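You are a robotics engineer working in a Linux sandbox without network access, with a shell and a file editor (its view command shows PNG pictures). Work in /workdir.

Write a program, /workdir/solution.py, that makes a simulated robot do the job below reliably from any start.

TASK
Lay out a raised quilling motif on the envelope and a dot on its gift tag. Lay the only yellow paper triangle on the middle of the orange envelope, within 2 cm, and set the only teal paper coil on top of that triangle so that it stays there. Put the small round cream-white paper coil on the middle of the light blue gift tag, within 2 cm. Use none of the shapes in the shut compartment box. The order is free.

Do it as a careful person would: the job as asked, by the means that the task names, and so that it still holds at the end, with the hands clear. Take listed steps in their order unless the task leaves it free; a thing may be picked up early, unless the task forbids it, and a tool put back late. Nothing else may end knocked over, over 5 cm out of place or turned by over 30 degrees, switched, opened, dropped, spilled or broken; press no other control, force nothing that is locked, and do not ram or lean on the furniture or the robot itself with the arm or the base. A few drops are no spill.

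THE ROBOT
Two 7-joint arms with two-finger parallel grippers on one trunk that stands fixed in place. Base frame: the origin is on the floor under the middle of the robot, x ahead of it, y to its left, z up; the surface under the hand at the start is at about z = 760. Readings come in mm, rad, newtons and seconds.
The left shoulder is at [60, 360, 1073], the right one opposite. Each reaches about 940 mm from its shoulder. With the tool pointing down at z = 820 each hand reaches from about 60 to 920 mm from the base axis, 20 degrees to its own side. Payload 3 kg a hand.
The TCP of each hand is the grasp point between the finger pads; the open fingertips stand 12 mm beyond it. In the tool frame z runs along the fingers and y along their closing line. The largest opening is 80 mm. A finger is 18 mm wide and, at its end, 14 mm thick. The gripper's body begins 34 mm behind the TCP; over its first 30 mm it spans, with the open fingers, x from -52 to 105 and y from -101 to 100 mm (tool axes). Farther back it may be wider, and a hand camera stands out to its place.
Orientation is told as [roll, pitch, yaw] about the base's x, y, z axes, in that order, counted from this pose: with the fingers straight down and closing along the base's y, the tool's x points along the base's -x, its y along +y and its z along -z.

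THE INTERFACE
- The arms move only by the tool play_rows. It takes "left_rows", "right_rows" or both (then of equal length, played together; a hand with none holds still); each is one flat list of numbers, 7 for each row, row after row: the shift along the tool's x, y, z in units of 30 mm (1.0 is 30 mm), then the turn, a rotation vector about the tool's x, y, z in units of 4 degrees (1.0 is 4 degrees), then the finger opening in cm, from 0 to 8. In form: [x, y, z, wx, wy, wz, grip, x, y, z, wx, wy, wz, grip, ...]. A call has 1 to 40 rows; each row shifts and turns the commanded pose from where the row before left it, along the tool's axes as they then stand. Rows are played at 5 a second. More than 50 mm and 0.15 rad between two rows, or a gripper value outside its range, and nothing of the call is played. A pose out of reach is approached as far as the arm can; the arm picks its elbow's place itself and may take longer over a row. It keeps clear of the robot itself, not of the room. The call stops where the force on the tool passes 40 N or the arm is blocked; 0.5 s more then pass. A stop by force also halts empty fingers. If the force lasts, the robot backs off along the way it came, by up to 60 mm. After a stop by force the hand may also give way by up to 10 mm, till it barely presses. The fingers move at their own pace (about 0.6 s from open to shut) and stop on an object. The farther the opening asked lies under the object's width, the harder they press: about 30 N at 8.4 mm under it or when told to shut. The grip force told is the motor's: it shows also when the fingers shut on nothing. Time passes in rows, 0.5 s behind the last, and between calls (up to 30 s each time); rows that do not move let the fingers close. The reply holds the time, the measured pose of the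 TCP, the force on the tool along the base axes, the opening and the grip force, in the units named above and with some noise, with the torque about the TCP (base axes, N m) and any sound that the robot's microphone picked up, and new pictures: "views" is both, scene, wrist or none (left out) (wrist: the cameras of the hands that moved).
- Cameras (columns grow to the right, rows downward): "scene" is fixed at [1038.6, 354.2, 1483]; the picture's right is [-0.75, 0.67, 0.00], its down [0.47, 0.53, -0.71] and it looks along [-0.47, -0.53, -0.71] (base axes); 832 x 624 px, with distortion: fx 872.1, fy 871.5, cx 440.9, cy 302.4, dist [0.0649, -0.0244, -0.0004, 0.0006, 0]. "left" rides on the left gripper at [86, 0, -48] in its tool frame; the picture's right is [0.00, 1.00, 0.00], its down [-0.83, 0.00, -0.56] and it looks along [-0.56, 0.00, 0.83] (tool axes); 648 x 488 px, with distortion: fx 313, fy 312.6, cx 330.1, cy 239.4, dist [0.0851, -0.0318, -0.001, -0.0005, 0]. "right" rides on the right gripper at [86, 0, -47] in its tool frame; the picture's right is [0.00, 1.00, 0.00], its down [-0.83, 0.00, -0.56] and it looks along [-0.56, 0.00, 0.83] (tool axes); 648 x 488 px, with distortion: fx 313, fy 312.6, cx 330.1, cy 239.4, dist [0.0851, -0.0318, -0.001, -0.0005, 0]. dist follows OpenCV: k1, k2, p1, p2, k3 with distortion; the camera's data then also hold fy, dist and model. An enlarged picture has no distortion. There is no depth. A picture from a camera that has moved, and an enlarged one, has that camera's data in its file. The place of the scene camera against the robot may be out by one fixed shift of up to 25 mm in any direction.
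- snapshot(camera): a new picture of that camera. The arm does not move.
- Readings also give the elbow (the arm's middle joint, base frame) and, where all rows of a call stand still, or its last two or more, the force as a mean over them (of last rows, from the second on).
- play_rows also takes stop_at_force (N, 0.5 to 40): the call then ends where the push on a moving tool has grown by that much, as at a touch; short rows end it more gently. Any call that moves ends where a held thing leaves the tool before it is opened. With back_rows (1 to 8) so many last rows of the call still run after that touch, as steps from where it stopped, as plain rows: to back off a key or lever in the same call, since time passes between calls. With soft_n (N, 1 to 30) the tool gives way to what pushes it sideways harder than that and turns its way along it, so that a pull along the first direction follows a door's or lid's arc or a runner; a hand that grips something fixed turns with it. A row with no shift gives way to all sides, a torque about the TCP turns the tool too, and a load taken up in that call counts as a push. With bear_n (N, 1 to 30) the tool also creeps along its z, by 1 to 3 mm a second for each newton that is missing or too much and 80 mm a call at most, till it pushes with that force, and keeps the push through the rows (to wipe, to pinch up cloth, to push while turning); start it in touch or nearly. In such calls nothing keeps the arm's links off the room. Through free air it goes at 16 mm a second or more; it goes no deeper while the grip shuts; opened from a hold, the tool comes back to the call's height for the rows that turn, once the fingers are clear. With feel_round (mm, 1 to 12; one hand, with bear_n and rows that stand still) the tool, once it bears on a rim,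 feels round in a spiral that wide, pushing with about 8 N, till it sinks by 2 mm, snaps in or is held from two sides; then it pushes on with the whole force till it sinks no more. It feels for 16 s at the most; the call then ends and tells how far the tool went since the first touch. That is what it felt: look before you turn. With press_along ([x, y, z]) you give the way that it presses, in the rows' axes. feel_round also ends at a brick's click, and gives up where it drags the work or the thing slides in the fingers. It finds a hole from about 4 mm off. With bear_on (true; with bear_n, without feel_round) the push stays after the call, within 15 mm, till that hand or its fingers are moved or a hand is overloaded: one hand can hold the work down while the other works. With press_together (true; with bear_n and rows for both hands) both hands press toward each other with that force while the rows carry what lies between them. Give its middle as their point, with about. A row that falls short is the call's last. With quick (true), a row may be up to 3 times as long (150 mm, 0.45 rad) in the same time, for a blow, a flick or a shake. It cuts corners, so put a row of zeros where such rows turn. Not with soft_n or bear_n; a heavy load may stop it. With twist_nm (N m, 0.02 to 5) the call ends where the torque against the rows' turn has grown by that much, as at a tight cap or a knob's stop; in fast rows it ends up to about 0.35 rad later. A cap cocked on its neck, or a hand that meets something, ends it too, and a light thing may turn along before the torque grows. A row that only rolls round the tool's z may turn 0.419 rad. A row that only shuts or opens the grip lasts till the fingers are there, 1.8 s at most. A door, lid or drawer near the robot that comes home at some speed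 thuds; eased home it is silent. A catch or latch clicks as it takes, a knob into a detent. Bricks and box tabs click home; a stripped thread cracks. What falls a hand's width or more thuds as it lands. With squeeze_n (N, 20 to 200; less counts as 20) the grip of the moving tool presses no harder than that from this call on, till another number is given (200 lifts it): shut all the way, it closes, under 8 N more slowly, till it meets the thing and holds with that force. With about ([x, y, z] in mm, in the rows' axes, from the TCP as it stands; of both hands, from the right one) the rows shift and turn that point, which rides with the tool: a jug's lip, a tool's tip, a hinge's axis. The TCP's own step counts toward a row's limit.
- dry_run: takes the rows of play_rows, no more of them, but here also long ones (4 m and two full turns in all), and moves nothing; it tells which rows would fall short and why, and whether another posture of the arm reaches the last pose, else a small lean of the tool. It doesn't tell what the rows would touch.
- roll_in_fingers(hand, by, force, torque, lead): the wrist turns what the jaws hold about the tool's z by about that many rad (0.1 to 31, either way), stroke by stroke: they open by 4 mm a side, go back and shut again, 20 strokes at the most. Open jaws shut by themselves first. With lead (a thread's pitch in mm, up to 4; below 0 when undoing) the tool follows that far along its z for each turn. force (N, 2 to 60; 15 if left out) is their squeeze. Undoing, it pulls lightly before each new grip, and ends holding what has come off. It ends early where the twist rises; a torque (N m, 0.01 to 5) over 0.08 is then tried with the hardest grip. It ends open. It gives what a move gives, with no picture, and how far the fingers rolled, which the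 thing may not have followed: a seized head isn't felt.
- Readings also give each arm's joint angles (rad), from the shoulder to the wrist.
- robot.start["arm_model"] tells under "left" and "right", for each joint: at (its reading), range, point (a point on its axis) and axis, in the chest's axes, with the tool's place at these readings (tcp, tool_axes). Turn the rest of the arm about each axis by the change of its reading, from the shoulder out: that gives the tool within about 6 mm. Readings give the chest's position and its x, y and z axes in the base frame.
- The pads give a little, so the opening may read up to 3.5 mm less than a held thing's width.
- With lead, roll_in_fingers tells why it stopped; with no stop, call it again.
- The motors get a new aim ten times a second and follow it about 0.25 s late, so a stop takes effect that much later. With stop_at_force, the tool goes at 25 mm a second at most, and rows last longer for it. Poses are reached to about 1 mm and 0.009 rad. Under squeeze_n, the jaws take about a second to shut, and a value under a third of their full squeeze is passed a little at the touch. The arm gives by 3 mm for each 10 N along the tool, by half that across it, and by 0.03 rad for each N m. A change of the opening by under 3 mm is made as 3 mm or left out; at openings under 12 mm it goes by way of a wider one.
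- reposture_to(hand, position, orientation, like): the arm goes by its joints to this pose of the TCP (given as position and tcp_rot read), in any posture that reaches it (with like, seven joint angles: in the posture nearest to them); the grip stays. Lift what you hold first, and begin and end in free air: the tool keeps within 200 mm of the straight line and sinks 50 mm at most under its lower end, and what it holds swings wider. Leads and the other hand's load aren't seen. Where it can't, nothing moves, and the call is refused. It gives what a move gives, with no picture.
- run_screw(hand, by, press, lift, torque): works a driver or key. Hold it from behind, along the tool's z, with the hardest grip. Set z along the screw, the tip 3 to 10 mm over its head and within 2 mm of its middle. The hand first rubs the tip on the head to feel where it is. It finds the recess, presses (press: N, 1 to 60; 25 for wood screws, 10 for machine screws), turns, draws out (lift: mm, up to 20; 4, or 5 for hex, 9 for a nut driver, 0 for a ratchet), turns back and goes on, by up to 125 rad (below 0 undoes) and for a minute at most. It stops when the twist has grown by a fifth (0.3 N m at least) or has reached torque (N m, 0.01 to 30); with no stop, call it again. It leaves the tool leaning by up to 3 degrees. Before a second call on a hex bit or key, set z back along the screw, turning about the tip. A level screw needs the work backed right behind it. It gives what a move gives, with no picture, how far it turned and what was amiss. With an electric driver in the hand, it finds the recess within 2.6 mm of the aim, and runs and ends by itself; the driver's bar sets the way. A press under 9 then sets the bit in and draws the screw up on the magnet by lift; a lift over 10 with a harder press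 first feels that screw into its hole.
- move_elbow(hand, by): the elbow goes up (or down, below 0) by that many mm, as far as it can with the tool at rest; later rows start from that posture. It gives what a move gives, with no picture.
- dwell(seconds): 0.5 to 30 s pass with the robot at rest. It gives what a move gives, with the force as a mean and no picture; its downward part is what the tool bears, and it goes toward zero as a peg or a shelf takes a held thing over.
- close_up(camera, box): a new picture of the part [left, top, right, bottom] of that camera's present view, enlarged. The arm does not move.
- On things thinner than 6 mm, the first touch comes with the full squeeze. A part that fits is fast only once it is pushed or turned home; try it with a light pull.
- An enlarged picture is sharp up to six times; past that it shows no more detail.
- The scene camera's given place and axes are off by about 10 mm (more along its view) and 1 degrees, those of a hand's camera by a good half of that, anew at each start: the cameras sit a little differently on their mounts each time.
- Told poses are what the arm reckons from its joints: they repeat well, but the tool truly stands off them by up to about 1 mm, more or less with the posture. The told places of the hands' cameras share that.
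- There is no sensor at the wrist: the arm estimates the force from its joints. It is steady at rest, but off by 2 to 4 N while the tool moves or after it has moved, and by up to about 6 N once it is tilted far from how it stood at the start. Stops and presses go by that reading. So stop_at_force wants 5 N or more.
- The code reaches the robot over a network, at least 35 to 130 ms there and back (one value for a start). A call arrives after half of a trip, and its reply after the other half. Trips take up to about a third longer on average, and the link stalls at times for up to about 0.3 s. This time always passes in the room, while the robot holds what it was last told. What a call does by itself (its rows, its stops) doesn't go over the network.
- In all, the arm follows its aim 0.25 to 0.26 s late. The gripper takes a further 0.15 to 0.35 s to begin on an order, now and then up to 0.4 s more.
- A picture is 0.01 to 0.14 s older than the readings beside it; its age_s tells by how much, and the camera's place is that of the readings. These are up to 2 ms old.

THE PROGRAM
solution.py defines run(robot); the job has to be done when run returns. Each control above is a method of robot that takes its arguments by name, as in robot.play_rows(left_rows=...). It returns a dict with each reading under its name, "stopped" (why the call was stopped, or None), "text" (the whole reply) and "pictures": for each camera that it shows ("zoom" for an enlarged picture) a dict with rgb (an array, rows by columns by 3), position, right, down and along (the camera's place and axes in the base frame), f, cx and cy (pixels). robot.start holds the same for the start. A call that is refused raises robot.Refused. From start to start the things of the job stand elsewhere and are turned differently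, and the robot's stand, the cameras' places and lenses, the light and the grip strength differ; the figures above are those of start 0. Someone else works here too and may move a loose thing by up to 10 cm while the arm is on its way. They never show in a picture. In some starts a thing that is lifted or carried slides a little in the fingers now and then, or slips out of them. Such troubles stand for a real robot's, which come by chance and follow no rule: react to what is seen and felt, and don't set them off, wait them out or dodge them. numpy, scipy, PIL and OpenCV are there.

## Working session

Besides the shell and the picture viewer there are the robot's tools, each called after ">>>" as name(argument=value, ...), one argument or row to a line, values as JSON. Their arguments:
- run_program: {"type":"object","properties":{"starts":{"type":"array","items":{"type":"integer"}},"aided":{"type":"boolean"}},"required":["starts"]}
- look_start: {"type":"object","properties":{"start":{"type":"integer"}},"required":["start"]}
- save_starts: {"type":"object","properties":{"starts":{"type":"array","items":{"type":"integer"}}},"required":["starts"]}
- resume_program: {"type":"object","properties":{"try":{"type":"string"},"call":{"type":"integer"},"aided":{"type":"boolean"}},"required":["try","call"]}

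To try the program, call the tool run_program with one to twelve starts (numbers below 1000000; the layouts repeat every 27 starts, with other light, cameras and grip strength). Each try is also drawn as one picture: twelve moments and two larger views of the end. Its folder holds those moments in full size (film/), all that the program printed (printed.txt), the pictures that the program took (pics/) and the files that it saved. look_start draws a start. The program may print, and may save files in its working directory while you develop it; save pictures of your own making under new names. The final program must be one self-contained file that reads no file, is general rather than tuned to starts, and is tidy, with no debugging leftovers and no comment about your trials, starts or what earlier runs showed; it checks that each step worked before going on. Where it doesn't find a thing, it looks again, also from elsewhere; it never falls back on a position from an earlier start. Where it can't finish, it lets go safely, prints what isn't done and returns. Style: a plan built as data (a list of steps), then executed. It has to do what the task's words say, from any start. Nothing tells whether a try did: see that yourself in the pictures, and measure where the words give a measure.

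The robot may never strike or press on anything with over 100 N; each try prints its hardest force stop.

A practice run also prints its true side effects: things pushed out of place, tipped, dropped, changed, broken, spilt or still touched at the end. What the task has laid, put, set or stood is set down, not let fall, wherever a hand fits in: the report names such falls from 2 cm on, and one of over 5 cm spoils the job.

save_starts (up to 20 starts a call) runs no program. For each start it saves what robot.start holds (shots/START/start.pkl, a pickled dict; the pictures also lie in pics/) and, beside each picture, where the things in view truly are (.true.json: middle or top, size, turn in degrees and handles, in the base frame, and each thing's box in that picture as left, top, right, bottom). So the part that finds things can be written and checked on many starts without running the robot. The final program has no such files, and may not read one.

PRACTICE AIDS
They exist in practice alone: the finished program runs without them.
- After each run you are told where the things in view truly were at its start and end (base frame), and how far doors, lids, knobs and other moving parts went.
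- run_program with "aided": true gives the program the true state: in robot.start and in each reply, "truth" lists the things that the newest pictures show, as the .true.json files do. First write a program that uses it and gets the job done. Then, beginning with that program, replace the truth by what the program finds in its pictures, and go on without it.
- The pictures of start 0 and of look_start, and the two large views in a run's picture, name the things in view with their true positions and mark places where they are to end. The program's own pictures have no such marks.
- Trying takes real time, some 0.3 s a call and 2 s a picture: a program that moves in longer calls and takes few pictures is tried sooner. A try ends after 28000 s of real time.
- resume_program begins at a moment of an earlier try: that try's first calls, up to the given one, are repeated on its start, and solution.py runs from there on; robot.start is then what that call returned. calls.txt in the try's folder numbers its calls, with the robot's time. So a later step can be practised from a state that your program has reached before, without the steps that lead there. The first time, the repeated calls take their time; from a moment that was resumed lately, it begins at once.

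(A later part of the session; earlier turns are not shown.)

View /tmp/a.png

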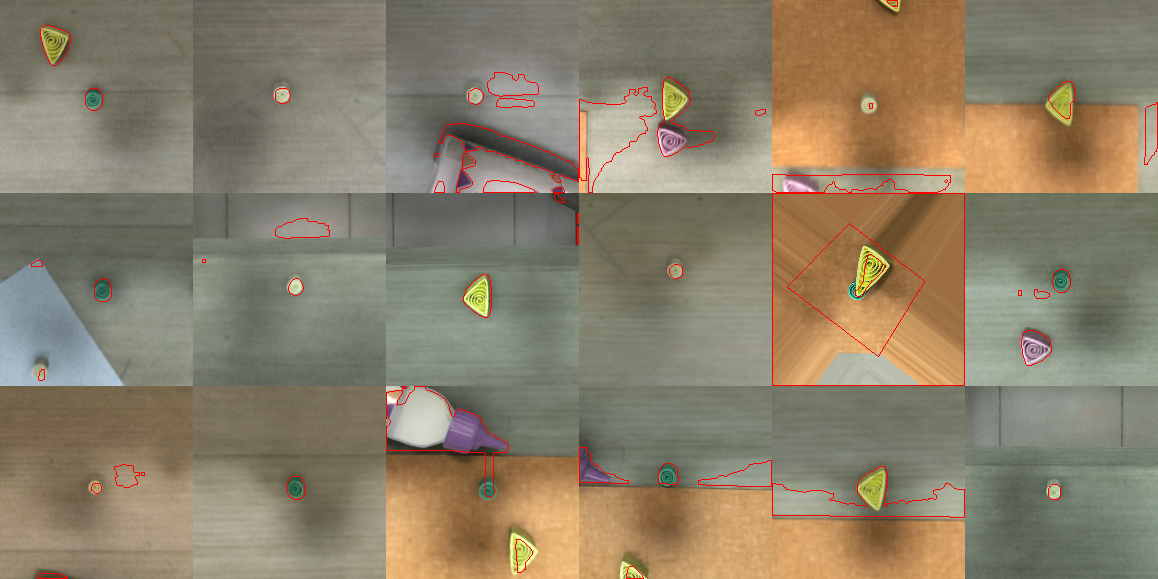

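```bash
cd /workdir && wc -l dev/main.py && sed -n 1,420p dev/main.py
```

```text
866 dev/main.py
"""Lays a raised quilling motif on an envelope and a dot on its gift tag.

The hand cameras find everything. Each is first calibrated on the piece that its hand
goes for. A piece is measured from above, pinched lightly, carried low and set down by
touch; then the result is measured, and the step is done anew if it doesn't hold.
Lengths are in mm and angles in rad; places are in the robot's base frame.
"""
from dataclasses import dataclass, replace
from typing import Callable

import cv2
import numpy as np
from scipy import ndimage
from scipy.optimize import least_squares
from scipy.spatial.transform import Rotation

TABLE = 760.0               # height of the table top
TIP = 12.4                  # the fingertips stand this far beyond the TCP
TIP_GAP = 1.1               # they stay this far above what a gripped piece lies on
PAD = (18.0, 14.0)          # width and thickness of a fingertip
PINCH = 3.0                 # the jaws are asked to close this much under a piece's width
CARRY = TABLE + 47          # TCP height for carrying; it clears what lies on the table
HOVER = TABLE + 52          # TCP height for the last look at a piece
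STUDY = TABLE + 75          # TCP height for a close look
LOOKOUT = TABLE + 240       # TCP height for an overview
SHOULDER = (60.0, 360.0)    # of the left arm; the right one is opposite
REACH = (250.0, 795.0)      # of the TCP from its shoulder, seen from above
FOLDED = 380.0              # nearer to its shoulder, a hand meets the table too hard to feel for it
YAW_LIMIT = 1.45
ATTEMPTS = 8                # for one step
ROUNDS = 4                  # through the whole plan

# Places (x, y on the hand's own side, yaw) from which a hand looks over the table.
LOOKOUTS = [(370, 200, 0), (600, 200, 0), (560, 0, 0), (480, 430, 0),
            (640, 120, -1.1), (640, 260, 1.1), (320, 60, 0)]
PARK = (450, 450)


@dataclass(frozen=True)
class Thing:
    """likeness maps (lightness, redness, yellowness) to a score that is high on the thing."""
    name: str
    shape: str
    size: tuple
    height: float
    likeness: Callable


TRIANGLE = Thing('yellow triangle', 'triangle', (13, 18), 5.0,
                 lambda light, red, yellow: yellow - np.abs(red + 0.02))
TEAL = Thing('teal coil', 'coil', (8, 8), 5.0,
             lambda light, red, yellow: -red - 0.7 * np.abs(yellow))
CREAM = Thing('cream coil', 'coil', (7, 7), 5.0,
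              lambda light, red, yellow: light - 1.6 * np.hypot(red + 0.01, yellow - 0.05))
ENVELOPE = Thing('orange envelope', 'sheet', (86, 195), 1.0,
                 lambda light, red, yellow: np.minimum(red, yellow + 0.05) * (yellow < 0.6))
TAG = Thing('light blue tag', 'sheet', (55, 90), 0.3,
            lambda light, red, yellow: (-yellow - 0.5 * red) * (np.abs(red + 0.11) < 0.15))


@dataclass(frozen=True)
class Step:
    """The piece is to lie on the base, at most `within` from its middle."""
    piece: Thing
    base: Thing
    within: float


PLAN = [Step(CREAM, TAG, within=12),
        Step(TRIANGLE, ENVELOPE, within=14),
        Step(TEAL, TRIANGLE, within=2.8)]


class Setback(Exception):
    """Something went wrong that another attempt may mend."""


class Impasse(Setback):
    """A setback that another attempt at the same step won't mend."""


@dataclass
class Sighting:
    """Where a thing is: its middle, the height of its underside and its corner points."""
    xy: np.ndarray
    floor: float
    outline: np.ndarray


@dataclass
class Grip:
    """TCP place and yaw for taking a piece, and the piece's width between the jaws."""
    xy: np.ndarray
    yaw: float
    width: float


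@dataclass
class Load:
    """A held piece: its middle in the tool's x, y, its underside's depth under the TCP, where it lay."""
    piece: Thing
    offset: np.ndarray
    hang: float
    source: np.ndarray


def distance(a, b):
    return float(np.linalg.norm(np.subtract(a[:2], b[:2])))


def heading(yaw):
    return np.array([np.cos(yaw), np.sin(yaw)])


def tool_axes(roll, pitch, yaw):
    return Rotation.from_euler('xyz', [roll, pitch, yaw]).as_matrix() @ np.diag([-1.0, 1.0, -1.0])


# ---------------------------------------------------------------- pictures

def log_colours(rgb):
    """Lightness, redness and yellowness; the last two don't change with exposure or shade."""
    red, green, blue = np.moveaxis(np.log(np.asarray(rgb, np.float32) + 3), -1, 0)
    return np.stack([(red + green + blue) / 3, red - green, green - blue])


def colour_cast(pictures):
    """The bare table's hue in a camera's overviews; all colours are counted from it."""
    _, red, yellow = np.mean([np.median(log_colours(picture['rgb'][40:280]), axis=(1, 2))
                              for picture in pictures], axis=0)
    return np.float32([0, red, yellow])[:, None, None]


@dataclass
class View:
    """A hand camera's picture with the tool's pose and the camera's mounting error."""
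    picture: dict
    tcp: np.ndarray
    axes: np.ndarray
    mount: np.ndarray
    cast: np.ndarray

    @property
    def origin(self):
        return np.asarray(self.picture['position']) + self.axes @ self.mount[:3]

    def project(self, points):
        """Pixels (column, row) at which the points show."""
        camera = self.picture
        turn = Rotation.from_rotvec(self.axes @ self.mount[3:]).as_matrix()
        frame = turn @ np.column_stack([camera['right'], camera['down'], camera['along']])
        local = (np.asarray(points, float) - self.origin) @ frame
        depth = np.maximum(local[..., 2], 1e-3)
        x = np.clip(local[..., 0] / depth, -1.4, 1.4)
        y = np.clip(local[..., 1] / depth, -1.1, 1.1)
        if camera.get('dist') is not None:
            k1, k2, p1, p2, k3 = camera['dist']
            r2 = x * x + y * y
            gain = 1 + r2 * (k1 + r2 * (k2 + r2 * k3))
            x, y = (x * gain + 2 * p1 * x * y + p2 * (r2 + 2 * x * x),
                    y * gain + 2 * p2 * x * y + p1 * (r2 + 2 * y * y))
        return np.stack([camera['cx'] + camera['f'] * x,
                         camera['cy'] + camera.get('fy', camera['f']) * y], -1)

    def relevel(self, xy, z, new_z):
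        """Where the line of sight through (xy, z) is at the height new_z."""
        origin = self.origin
        return origin[:2] + (xy - origin[:2]) * (origin[2] - new_z) / (origin[2] - z)


class Map:
    """A square part of a view, laid flat on the level plane at height z."""

    def __init__(self, view, centre, half, step, z, past_fingers=False):
        count = int(half / step)
        self.step, self.cast = step, view.cast
        self.xy = np.asarray(centre[:2]) + step * np.dstack(np.mgrid[-count:count + 1, -count:count + 1])
        pixels = view.project(np.dstack([self.xy, np.full(self.xy.shape[:2], z)])).astype(np.float32)
        rgb = view.picture['rgb'].astype(np.float32)
        self.rgb = cv2.remap(rgb, pixels, None, cv2.INTER_LINEAR, borderMode=cv2.BORDER_REPLICATE)
        rows, columns = rgb.shape[:2]
        if not past_fingers:
            rows = min(rows, view.project(view.tcp + view.axes @ [PAD[0] / 2 + 4, 0, TIP + 4])[1])
        self.seen = (pixels >= 0).all(-1) & (pixels < [columns - 1, rows - 1]).all(-1)

    def colours(self, blur):
        return log_colours(cv2.GaussianBlur(self.rgb, (0, 0), blur / self.step)) - self.cast

    def backdrop(self, width):
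        """The colours without the things that are small against that width."""
        return log_colours(cv2.medianBlur(self.rgb.astype(np.uint8), int(width / self.step) | 1)) - self.cast

    def cells(self, xy):
        return np.round((xy - self.xy[0, 0]) / self.step).astype(np.int32)


def without_specks(mask, cells):
    return cv2.morphologyEx(mask.astype(np.uint8), cv2.MORPH_OPEN, np.ones((cells, cells), np.uint8))


def grown(mask, cells):
    return cv2.dilate(mask.astype(np.uint8), np.ones((2 * cells + 1,) * 2, np.uint8)) > 0


def find_spots(view, piece):
    """(cost, xy) of the spots in a wide view that have the piece's colour and size."""
    flat = Map(view, view.tcp, 1.6 * (view.origin[2] - TABLE), 1.0, TABLE + piece.height / 2)
    colours = flat.colours(0.9)
    score = piece.likeness(*colours) - np.maximum(piece.likeness(*flat.backdrop(35)), 0)
    labels, _ = ndimage.label((score > 0.16) & flat.seen)
    spots = []
    for label, box in enumerate(ndimage.find_objects(labels), 1):
        blob = labels[box] == label
        peak = score[box][blob].max()
        core = blob & (score[box] > 0.45 * peak)
        if peak < 0.22 or not 12 <= core.sum() <= 500:
            continue
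        points = flat.xy[box][core]
        size = 4 * np.sqrt(np.maximum(np.linalg.eigvalsh(np.cov(points.T)), 0.01))
        misfit = np.abs(np.log(size / np.add(piece.size, [0, 1])))
        if misfit[0] > 0.55 or misfit[1] > 0.65:
            continue
        around = np.s_[max(box[0].start - 18, 0):box[0].stop + 18, max(box[1].start - 18, 0):box[1].stop + 18]
        ring = flat.seen[around] & ~grown(labels[around] == label, 4)
        ground = colours[(slice(None), *around)][:, ring]
        if ground.size == 0:
            continue
        unrest = np.percentile(np.abs(ground - np.median(ground, axis=1, keepdims=True)), 70, axis=1)
        cost = 2 * misfit.sum() + 4 * unrest.sum() + 3 * max(0.4 - peak, 0)
        if piece is CREAM:
            _, red, yellow = np.median(colours[(slice(None), *box)][:, core], axis=1)
            if yellow < -0.08:
                continue
            cost += 10 * np.hypot(red + 0.01, yellow - 0.05)
        spots.append((cost, points.mean(0)))
    return spots


def find_sheets(view, sheet):
    """(cost, Sighting, is it wholly in view) of the patches in a wide view that may be the sheet.

    The light's hue varies over the table, so the patches are cut out at several levels.
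    """
    flat = Map(view, view.tcp, 1.6 * (view.origin[2] - TABLE), 1.5, TABLE + sheet.height)
    score = sheet.likeness(*flat.colours(1.2))
    border = ~ndimage.binary_erosion(flat.seen, iterations=3)
    found = []
    for level in np.arange(0.06, 0.3, 0.03):
        labels, _ = ndimage.label(without_specks((score > level) & flat.seen, 5))
        areas = np.bincount(labels.ravel()) * flat.step ** 2
        for label in 1 + np.flatnonzero(np.abs(areas[1:] / np.prod(sheet.size) - 0.8) < 0.65):
            patch = labels == label
            ring = grown(patch, 6) & ~grown(patch, 2) & flat.seen
            if not ring.any() or np.median(score[patch]) - np.median(score[ring]) < 0.13:
                continue
            rectangle = cv2.minAreaRect(flat.xy[patch].astype(np.float32))
            size = np.sort(rectangle[1]) + flat.step
            misfit, fill = np.abs(np.log(size / sheet.size)).max(), areas[label] / size.prod()
            whole = not (patch & border).any()
            if not whole or (misfit < 0.22 and fill > 0.75):
                sighting = Sighting(np.array(rectangle[0]), TABLE, cv2.boxPoints(rectangle))
                found.append((misfit + 1 - fill + (0 if whole else 1), sighting, whole))
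    found.sort(key=lambda entry: entry[0])
    return [entry for index, entry in enumerate(found)
            if all(distance(entry[1].xy, better[1].xy) > sheet.size[0] for better in found[:index])]


def rough_places(view, thing):
    """(cost, xy) of whatever may be the thing in a wide view, the likeliest first."""
    if thing.shape == 'sheet':
        places = [(cost, sighting.xy) for cost, sighting, _ in find_sheets(view, thing)]
    else:
        places = find_spots(view, thing)
    return sorted(places, key=lambda place: place[0])


def measure_coil(view, coil, near, half, floor, least_score):
    """Finds the point that the edges of the coil's turns run round."""
    flat = Map(view, near, half, 0.12, floor + coil.height, past_fingers=True)
    light = flat.colours(0.09)[0]
    slope = (cv2.Sobel(light, cv2.CV_32F, 0, 1) + 1j * cv2.Sobel(light, cv2.CV_32F, 1, 0)) / (8 * flat.step)
    edges = slope ** 2 / ((np.abs(slope) + 1e-6) * (np.abs(slope) + 0.15)) * flat.seen
    radius = coil.size[0] / 2
    count = int((radius + 0.3) / flat.step)
    arm = np.tensordot([1, 1j], np.mgrid[-count:count + 1, -count:count + 1] * flat.step, 1)
    disc = (np.abs(arm) > 0.7) & (np.abs(arm) < radius + 0.3)
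    rings = disc * np.exp(2j * np.angle(arm)) / disc.sum()
    score = sum(cv2.filter2D(np.float32(part(edges)), -1, np.float32(part(rings)))
                for part in (np.real, np.imag))
    light, red, yellow = flat.colours(1.2)
    if coil is CREAM:
        score *= (np.abs(red) < 0.13) & (np.abs(yellow - 0.1) < 0.19)
    else:
        score *= coil.likeness(light, red, yellow) > 0.3
    best = np.unravel_index(np.argmax(score), score.shape)
    if score[best] < least_score:
        return None
    rim = radius * heading(np.linspace(0, 2 * np.pi, 72, endpoint=False)).T
    return Sighting(flat.xy[best], floor, flat.xy[best] + rim)


def measure_footprint(view, piece, near, half, floor):
    """The footprint is what the silhouette covers at the piece's foot and at its top alike."""
    inside = True
    for z in (floor, floor + piece.height):
        flat = Map(view, near, half, 0.15, z, past_fingers=True)
        colours = flat.colours(0.25)
        score = piece.likeness(*colours)
        mask = without_specks((score > 0.22 + max(np.median(score), 0)) & flat.seen, 3)
        if not mask.any():
            return None
        under_coil = without_specks(TEAL.likeness(*colours) > 0.25, 3)
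        labels, _ = ndimage.label(grown(mask | under_coil, 5))
        mask &= labels == 1 + np.argmax(np.bincount(labels[mask > 0])[1:])
        hull = cv2.fillConvexPoly(np.zeros_like(mask), cv2.convexHull(cv2.findNonZero(mask)), 1)
        inside = inside & (hull > 0)
    points = flat.xy[inside]
    if not 0.42 < len(points) * flat.step ** 2 / np.prod(piece.size) < 1.1:
        return None
    outline = cv2.convexHull(points.astype(np.float32))[:, 0]
    widths = np.ptp(outline @ heading(np.radians(np.arange(0, 180, 3))), axis=0)
    if np.abs(np.log([widths.min() / piece.size[0], widths.max() / piece.size[1]])).max() > 0.33:
        return None
    return Sighting(points.mean(0), floor, outline)


def measure(view, piece, near, half, floor, least_score=0.27):
    """Measures a loose piece in an enlarged view, given the height of its underside."""
    if piece.shape == 'triangle':
        return measure_footprint(view, piece, near, half, floor)
    return measure_coil(view, piece, near, half, floor, least_score)


def examine(view, piece, near, half):
    """Measures a loose piece in a steep, enlarged view, and makes out what it lies on."""
    ground = Map(view, near, 18, 0.5, TABLE, past_fingers=True)
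    on_envelope = np.mean(ENVELOPE.likeness(*ground.colours(0.5)) > 0.15) > 0.3
    floor = TABLE + ENVELOPE.height * on_envelope
    found = measure(view, piece, near, half, floor, least_score=0.45)
    triangle = found and piece.shape == 'coil' and measure(view, TRIANGLE, found.xy, 24, floor)
    if triangle:
        raised = view.relevel(found.xy, floor + piece.height, floor + TRIANGLE.height + piece.height)
        if cv2.pointPolygonTest(triangle.outline, tuple(map(float, raised)), True) > -0.3:
            return Sighting(raised, floor + TRIANGLE.height, found.outline + raised - found.xy)
    return found


def free_room(view, centre, half, step, known):
    """Returns a function that tells how far places are from whatever lies on the table.

    Sheets don't count, nor do the `known` (piece, Sighting) pairs; what is out of view does.
    """
    flat = Map(view, centre, half, step, TABLE + 3)
    colours = flat.colours(step)
    light, red, yellow = colours - flat.backdrop(70)
    odd = (light > 0.2) | (light < -0.45) | (np.hypot(red, yellow) > 0.1)
    harmless = without_specks(np.maximum(ENVELOPE.likeness(*colours), TAG.likeness(*colours)) > 0.12, int(14 / step))
    for piece, found in known:
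        silhouette = np.vstack([view.relevel(found.outline, z, TABLE + 3)
                                for z in (found.floor, found.floor + piece.height)])
        cv2.fillConvexPoly(harmless, cv2.convexHull(flat.cells(silhouette)[:, ::-1].copy()), 1)
    clutter = without_specks(odd & ~grown(harmless, 4), int(1.5 / step) + 1) | ~flat.seen
    room = cv2.distanceTransform(1 - clutter, cv2.DIST_L2, 5) * step
    return lambda places: room[tuple(np.clip(flat.cells(places), 0, len(room) - 1).T)]


def grip_at(found, yaw, shift):
    """The grip across the piece at that yaw, `shift` ahead of its middle."""
    ahead, across = heading(yaw), heading(yaw + np.pi / 2)
    extent = (found.outline - found.xy) @ across
    return Grip(found.xy + shift * ahead + (extent.max() + extent.min()) / 2 * across, yaw, np.ptp(extent))


def jaw_gap(width):
    return width + 12


def choose_grip(view, piece, found, failed_yaws):
    """(yaw, shift) of a grip that the piece can't turn out of, with room for the fingers."""
    flat, room = free_room(view, piece, found)
    options = []
    for yaw in np.linspace(-YAW_LIMIT, YAW_LIMIT, 59):
        if grip_at(found, yaw, 0).width > min(grip_at(found, yaw + turn, 0).width
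                                              for turn in np.linspace(-0.2, 0.2, 9)) + 0.06:
            continue
        for shift in (0, -3, 3, -5.5, 5.5):
            grip = grip_at(found, yaw, shift)
            side = np.linspace(grip.width / 2 + 1, jaw_gap(grip.width) / 2 + PAD[1], 20)
            ahead, across = np.meshgrid(np.linspace(-PAD[0] / 2, PAD[0] / 2, 19), np.r_[side, -side])
            under = grip.xy + np.outer(ahead, heading(yaw)) + np.outer(across, heading(yaw + np.pi / 2))
            clearance = room[tuple(np.clip(flat.cells(under), 0, len(room) - 1).T)]
            merit = clearance.min() - 20 * np.mean(clearance == 0) - 0.8 * abs(yaw) - 0.6 * abs(shift)
            merit -= 4 * sum(abs(yaw - failed) < 0.35 for failed in failed_yaws)
            options.append((merit, yaw, shift))
    if not options:
        raise Setback(f'the {piece.name} offers no sound grip')
    return max(options)[1:]


def fit_mount(views, points):
    """The mounting error (shift, turn) under which all views put a piece at the same place.

    Also returns that place and the largest disagreement that is left.
    """
    pixels = [view.project(point) for view, point in zip(views, points)]
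    height = points[0][2]

    def misses(guess):
        place = np.append(guess[6:], height)
        return np.concatenate([(replace(view, mount=guess[:6]).project(place) - pixel)
                               * np.linalg.norm(place - view.origin) / view.picture['f']
                               for view, pixel in zip(views, pixels)])

    spread = np.array([6, 6, 6, 0.012, 0.012, 0.012])
    fit = least_squares(lambda guess: np.append(misses(guess) / 0.2, guess[:6] / spread),
                        np.append(views[0].mount, points[0][:2]), x_scale=np.append(spread, [6, 6]))
    return fit.x[:6], fit.x[6:], np.abs(misses(fit.x)).max()


# ---------------------------------------------------------------- a hand
```

```bash
cd /workdir && sed -n 420,1000p dev/main.py
```

```text
# ---------------------------------------------------------------- a hand

class Hand:
    """One arm with its gripper and camera. The tool always points straight down."""

    def __init__(self, robot, side):
        self.robot, self.side = robot, side
        self.sign = 1 if side == 'left' else -1
        self.shoulder = np.array(SHOULDER) * [1, self.sign]
        self.reading = robot.start
        self.aim, self.aim_axes = self.position, self.axes
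        self.opening = 80.0
        self.load = None
        self.mount = np.zeros(6)
        self.calibrated = False
        self.cast = None
        self.last_view = None
        self.tip = TIP

    @property
    def position(self):
        return np.array(self.reading[f'{self.side}_position'], float)

    @property
    def axes(self):
        return tool_axes(*self.reading[f'{self.side}_tcp_rot'])

    @property
    def width(self):
        return self.reading[f'{self.side}_gripper_width']

    def reachable(self, xy):
        """The place nearest to xy that the TCP reaches."""
        arm = np.asarray(xy[:2], float) - self.shoulder
        length = np.linalg.norm(arm)
        return self.shoulder + arm * np.clip(length, *REACH) / length

    def shortfall(self, xy):
        return distance(xy, self.reachable(xy))

    def holds(self):
        return self.width > self.opening + 0.7

    def play(self, target, axes, step, rest, **options):
        """Plays a straight move and `rest` still rows; returns why it was stopped, or None."""
        shift = target - self.aim
        turn = Rotation.from_matrix(self.aim_axes.T @ axes).as_rotvec()
        count = int(max(np.linalg.norm(shift) / step, np.linalg.norm(turn) / 0.1)) + 1
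        rows = []
        for index in range(count):
            frame = self.aim_axes @ Rotation.from_rotvec(turn * index / count).as_matrix()
            rows.append([*(frame.T @ shift / count / 30), *(np.degrees(turn / count) / 4), self.opening / 10])
        rows += [[0] * 6 + [self.opening / 10]] * rest
        stopped = None
        while rows and not stopped:
            batch, rows = rows[:40], rows[40:]
            self.reading = self.robot.play_rows(**{f'{self.side}_rows': np.ravel(batch).tolist()},
                                                views='none', **options)
            stopped = self.reading['stopped']
        error = self.position - target
        if stopped or np.linalg.norm(error) > 1.3:
            self.aim, self.aim_axes = self.position, self.axes
        else:
            self.aim, self.aim_axes = target + error / 2, axes
        if self.load and not self.holds():
            piece, self.load = self.load.piece, None
            raise Setback(f'the {piece.name} slipped out of the fingers')
        return stopped

    def move(self, xy=None, z=None, yaw=None, step=30.0):
        """Goes in a straight line, and makes sure that it arrives."""
        target = np.array([*(self.aim[:2] if xy is None else xy[:2]), self.aim[2] if z is None else z])
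        axes = self.aim_axes if yaw is None else tool_axes(0, 0, yaw)
        for _ in range(3):
            stopped = self.play(target, axes, step, rest=2)
            if stopped:
                raise Setback(f'the {self.side} hand was stopped: {stopped}')
            askew = Rotation.from_matrix(self.axes.T @ axes).magnitude()
            if np.linalg.norm(self.position - target) < 1.5 and askew < 0.03:
                return
        if np.linalg.norm(self.position - target) > 4 or askew > 0.06:
            raise Setback(f'the {self.side} hand does not reach {np.round(target)}')

    def rise(self, z=CARRY):
        if self.position[2] < z - 2:
            self.move(z=z, step=8)

    def travel(self, xy, z, yaw=0.0):
        self.rise()
        self.move(self.reachable(xy), z, yaw)

    def park(self):
        place = np.array(PARK) * [1, self.sign]
        if distance(self.position, place) > 10:
            self.rise(STUDY)
            self.move(place, LOOKOUT, 0.0)

    def set_jaws(self, opening):
        self.opening = float(np.clip(opening, 0, 80))
        self.play(self.aim, self.aim_axes, 1, rest=3, squeeze_n=20)

    def creep(self, lowest):
        """Goes slowly down to that TCP height; returns the height of a contact on the way, or None.

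        The force reading is coarse, so a stop far above `lowest` has to repeat to count.
        """
        before = np.inf
        while self.play(np.append(self.aim[:2], lowest), self.aim_axes, 0.5, rest=1, stop_at_force=5):
            height = self.position[2]
            if height < lowest + 5.2 or height > before - 0.7:
                return height
            before = height
        return None

    def touch_down(self, expected):
        """Creeps to a contact that is expected at that TCP height; returns its height."""
        height = self.creep(expected - 4)
        if height is None:
            raise Setback(f'the {self.side} hand felt nothing under it')
        return height

    def view(self, picture):
        return View(picture, self.position, self.axes, self.mount, self.cast)

    def look(self):
        self.last_view = self.view(self.robot.snapshot(camera=self.side)['pictures'][self.side])
        return self.last_view

    def look_at(self, point, half):
        """An enlarged view that reaches `half` mm to each side of the point."""
        lens = replace(self.last_view, mount=self.mount)
        point = lens.tcp + lens.axes @ self.axes.T @ (np.asarray(point) - self.position)
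        size = np.array(lens.picture['rgb'].shape[1::-1])
        reach = max(lens.picture['f'] * half / np.linalg.norm(point - lens.origin), size[0] / 12)
        reach = np.minimum(reach * size / size[0], size / 2)
        middle = np.clip(lens.project(point), reach, size - reach)
        box = [int(edge) for edge in (*(middle - reach), *(middle + reach))]
        return self.view(self.robot.close_up(camera=self.side, box=box)['pictures']['zoom'])


# ---------------------------------------------------------------- the job

class Job:
    def __init__(self, robot):
        self.hands = [Hand(robot, 'left'), Hand(robot, 'right')]
        self.places = {}        # where each thing was last seen or let go
        self.laid = set()       # pieces whose last move ended in setting them down
        self.approved = {}      # where each piece lay when its step was last seen to hold
        self.undone = {step: 'it was not begun' for step in PLAN}

    def use(self, hand):
        """Makes room for the hand."""
        for other in self.hands:
            if other is not hand:
                other.park()
        return hand

    def hand_for(self, *places):
        """The hand that reaches the first place and, as far as it can, the others too."""
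        def effort(hand):
            return (max(hand.shortfall(places[0]) - 4, 0),
                    max(max(hand.shortfall(place) - 10, 0) for place in places),
                    sum(distance(place, hand.shoulder) for place in places))
        return min(self.hands, key=effort)

    # Finding things

    def overview(self, hand, x, y, yaw):
        self.use(hand).travel((x, y * hand.sign), LOOKOUT, yaw * hand.sign)
        return hand.look()

    def survey(self):
        """Notes roughly where the things of the plan are."""
        views = []
        for hand in self.hands:
            overviews = [self.overview(hand, *lookout) for lookout in LOOKOUTS[:2]]
            hand.cast = colour_cast([view.picture for view in overviews])
            views += [replace(view, cast=hand.cast) for view in overviews]
        for thing in {thing for step in PLAN for thing in (step.piece, step.base)}:
            places = [place for view in views for place in rough_places(view, thing)]
            if places:
                self.places[thing] = min(places, key=lambda place: place[0])[1]

    def leads(self, thing, partner):
        """Yields (place, yaw to look from): the last known place, then what a search turns up."""
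        last = self.places.get(thing)
        hands = self.hands
        if last is not None:
            yield last, 0.0
            hand = self.hand_for(last, *partner)
            self.use(hand).travel(last + [20, 0], TABLE + 170)
            for _, place in rough_places(hand.look(), thing)[:2]:
                yield place, 0.0
            hands = sorted(hands, key=lambda other: other is not hand)
        for lookouts in (LOOKOUTS[:3], LOOKOUTS[3:]):
            for hand in hands:
                for x, y, yaw in lookouts:
                    for _, place in rough_places(self.overview(hand, x, y, yaw), thing)[:2]:
                        yield place, yaw * hand.sign
        if last is not None:
            yield from ((last, yaw) for yaw in (-1.3, 1.3))

    def locate(self, thing, goal=None):
        """Returns the hand that has looked and what it measured; `goal` guides the choice of hand."""
        partner = [] if goal is None else [goal]
        tried = []
        for place, yaw in self.leads(thing, partner):
            if sum(distance(place, other) < 12 and abs(yaw - other_yaw) < 0.5 for other, other_yaw in tried) > 1:
                continue
            tried.append((place, yaw))
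            hand = self.hand_for(place, *partner)
            if hand.shortfall(place) > 60:
                continue
            study = self.study_sheet if thing.shape == 'sheet' else self.study_piece
            found = study(self.use(hand), thing, place, yaw)
            if found:
                self.places[thing] = found.xy
                return hand, found
        self.places.pop(thing, None)
        raise Impasse(f'the {thing.name} is nowhere to be seen')

    def study_sheet(self, hand, sheet, place, yaw):
        for _ in range(2):
            hand.travel(place - 30 * heading(yaw), TABLE + 170, yaw)
            found = [entry for entry in find_sheets(hand.look(), sheet) if distance(entry[1].xy, place) < 160]
            if not found:
                return None
            _, sighting, whole = min(found, key=lambda entry: entry[0])
            if whole:
                return sighting
            place = sighting.xy
        return None

    def study_piece(self, hand, piece, place, yaw):
        hand.travel(place + 35 * heading(yaw), STUDY, yaw)
        half = 30 if hand.calibrated else 42
        found = examine(hand.look_at([*place, TABLE + piece.height], half), piece, place, half)
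        if found and not hand.calibrated:
            return self.calibrate(hand, piece, found)
        return found

    def calibrate(self, hand, piece, found):
        """Views the piece from several poses to learn how the camera sits on the hand."""
        poses = [((35, 0), STUDY, 0), ((0, 0), HOVER, 0.9), ((0, 0), HOVER, 0), ((0, 0), HOVER, -0.9),
                 ((0, 35), STUDY + 50, 0), ((35, 0), STUDY, 0)]
        views, points = [], []
        for offset, z, yaw in poses:
            hand.travel(found.xy + offset, z, yaw)
            view = hand.look_at([*found.xy, found.floor + piece.height], 34)
            seen = examine(view, piece, found.xy, 34, least_score=0.27)
            if seen is None:
                return None
            views.append(view)
            points.append([*view.relevel(seen.xy, seen.floor + piece.height, found.floor + piece.height),
                           found.floor + piece.height])
        mount, xy, disagreement = fit_mount(views, points)
        if disagreement > 0.9:
            return None
        hand.mount, hand.calibrated = mount, True
        return examine(replace(view, mount=mount), piece, xy, 24)

    # Moving things

    def pick(self, hand, piece, found, failed_yaws):
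        """Takes the piece up to carrying height."""
        hand.travel(found.xy + [20, 0], STUDY)
        yaw, shift = choose_grip(hand.look(), piece, found, failed_yaws)
        grip = grip_at(found, yaw, shift)
        hand.set_jaws(jaw_gap(grip.width))
        hand.travel(grip.xy, HOVER, yaw)
        seen = examine(hand.look_at([*found.xy, found.floor + piece.height], 24), piece, found.xy, 24, 0.27)
        if seen is None or distance(seen.xy, found.xy) > 3:
            raise Setback(f'the {piece.name} is no longer where it was')
        grip = grip_at(seen, yaw, shift)
        if hand.shortfall(grip.xy) > 8:
            raise Setback(f'the {piece.name} is out of reach')
        failed_yaws.append(yaw)
        self.laid.discard(piece)
        contact = seen.floor + hand.tip
        hand.move(grip.xy, contact + piece.height + 3, yaw, step=6)
        if seen.floor < TABLE + TRIANGLE.height and distance(grip.xy, hand.shoulder) > FOLDED:
            height = hand.touch_down(contact)
        else:
            height = hand.creep(contact + TIP_GAP + 0.3)
        if height is not None:
            if height > contact + 3:
                raise Setback(f'a finger came down on something by the {piece.name}')
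            hand.tip = height - seen.floor
            hand.move(grip.xy, height + TIP_GAP, step=2)
        hand.set_jaws(grip.width - PINCH)
        if not hand.holds() or hand.width > grip.width + 2.5:
            hand.set_jaws(jaw_gap(grip.width))
            raise Setback(f'the fingers did not close on the {piece.name}')
        failed_yaws.pop()
        offset = [(seen.xy - hand.position[:2]) @ hand.axes[:2, 0], (seen.xy - grip.xy) @ hand.axes[:2, 1]]
        hand.load = Load(piece, np.array(offset), hand.position[2] - seen.floor, seen.xy)
        hand.rise()

    def let_go(self, hand):
        """Opens on a piece that has been set down, and lifts the fingers off it."""
        piece, hand.load = hand.load.piece, None
        hand.set_jaws(jaw_gap(hand.width))
        self.laid.add(piece)
        hand.rise()

    def set_on_level(self, hand, xy, floor):
        """Carries the held piece to xy and sets it down on the table or a sheet."""
        load = hand.load
        place = hand.reachable(xy - tool_axes(0, 0, 0)[:2, :2] @ load.offset)
        hand.rise()
        hand.move(place, CARRY, 0.0, step=15)
        hand.move(place, floor + load.hang + 6.5, step=6)
        if hand.touch_down(floor + load.hang) > floor + load.hang + 4:
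            raise Setback(f'something lies where the {load.piece.name} is to go')
        self.let_go(hand)

    def set_on_piece(self, hand, base, target):
        """Comes down beside the base, slides over it and centres the held coil by sight."""
        load, top = hand.load, target.floor + base.height
        beside = hand.reachable(target.xy + [0, 22 * hand.sign])
        hand.move(beside, CARRY, 0.0, step=15)
        seen = examine(hand.look_at([*target.xy, top], 28), base, target.xy, 28)
        if seen is None or distance(seen.xy, target.xy) > 6:
            raise Setback(f'the {base.name} is no longer where it was')
        over = top + load.hang + 5
        hand.move(beside, over, step=6)
        held = self.held_place(hand, hand.position[2] - load.hang)
        offset = hand.axes[:2, :2] @ load.offset if held is None else held - hand.position[:2]
        for _ in range(4):
            hand.move(seen.xy - offset, over, step=6)
            hand.touch_down(top + load.hang)
            held = self.held_place(hand, top)
            if held is None or distance(held, seen.xy) < 1.5:
                return self.let_go(hand)
            offset = held - hand.position[:2]
            hand.move(z=over, step=3)
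        raise Setback(f'the {load.piece.name} could not be centred')

    def held_place(self, hand, floor):
        """Middle of the held piece, given the height of its underside; None if it can't be made out."""
        piece = hand.load.piece
        view = hand.look_at([*hand.position[:2], floor + piece.height / 2], 24)
        seen = measure_footprint(view, piece, hand.position, 20, floor)
        return seen and seen.xy

    def put_back(self, hand):
        """Sets the held piece down where it lay or, failing that, under the hand."""
        load = hand.load
        try:
            self.set_on_level(hand, load.source, TABLE)
        except Setback:
            if hand.load:
                hand.creep(TABLE + load.hang)
                self.let_go(hand)

    def carry_out(self, step, failed_yaws):
        """Moves the step's piece onto its base."""
        hand, found = self.locate(step.piece, self.places.get(step.base))
        _, target = self.locate(step.base, found.xy)
        if distance(target.xy, self.approved.get(step.base, target.xy)) > 5:
            raise Impasse(f'the {step.base.name} has been moved since it was laid')
        try:
            self.pick(self.use(hand), step.piece, found, failed_yaws)
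            if hand.shortfall(target.xy) > (step.within - 3 if step.base.shape == 'sheet' else 8):
                inwards = (hand.shoulder - target.xy) / distance(hand.shoulder, target.xy)
                self.set_on_level(hand, hand.reachable(target.xy) + 30 * inwards, TABLE)
            elif step.base.shape == 'sheet':
                self.set_on_level(hand, target.xy, target.floor + step.base.height)
            else:
                self.set_on_piece(hand, step.base, target)
        finally:
            if hand.load:
                self.put_back(hand)
            self.places[step.piece] = hand.position[:2]

    # Running the plan

    def fault(self, step):
        """What is still wrong with the step's result, or None."""
        if step.piece not in self.laid:
            return 'it has not been set down there'
        _, found = self.locate(step.piece, self.places.get(step.base))
        _, base = self.locate(step.base, found.xy)
        off = distance(found.xy, base.xy)
        if off > step.within:
            return f'the {step.piece.name} lies {off:.0f} mm from the middle of the {step.base.name}'
        if found.floor < base.floor + step.base.height - 2:
            return f'the {step.piece.name} is not on top of the {step.base.name}'
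        return None

    def perform(self, step):
        """Works on the step until its result is seen to hold; returns whether it held at once."""
        failed_yaws = []
        for attempt in range(ATTEMPTS + 1):
            try:
                fault = self.fault(step)
                if fault is None:
                    self.undone.pop(step, None)
                    self.approved[step.piece] = self.places[step.piece]
                    return attempt == 0
                self.undone[step] = fault
                if step.piece in self.laid:
                    print(f'Checked: {fault}.')
                if attempt < ATTEMPTS:
                    self.carry_out(step, failed_yaws)
            except Setback as setback:
                print(f'Setback: {setback}.')
                self.undone[step] = str(setback)
                if isinstance(setback, Impasse):
                    break
        return False

    def execute(self):
        """Goes through the plan until, in one pass, every step is found to hold."""
        for _ in range(ROUNDS):
            settled = True
            for step in PLAN:
                if any(earlier.piece is step.base for earlier in self.undone):
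                    self.undone[step] = f'the {step.base.name} is not in its place'
                else:
                    settled &= self.perform(step)
            if settled:
                return

    def withdraw(self):
        """Leaves both hands empty and clear of the table."""
        for hand in self.hands:
            try:
                if hand.load:
                    self.put_back(hand)
                hand.park()
            except (Setback, hand.robot.Refused) as trouble:
                print(f'The {hand.side} hand could not be parked: {trouble}.')


def run(robot):
    job = Job(robot)
    try:
        job.survey()
        job.execute()
    except (Setback, robot.Refused) as trouble:
        print(f'Had to stop: {trouble}.')
    job.withdraw()
    for step, reason in job.undone.items():
        print(f'Not done: {step.piece.name} on the {step.base.name}, as {reason}.')
    if not job.undone:
        print('Done: the motif is on the envelope and the dot is on the tag.')
```

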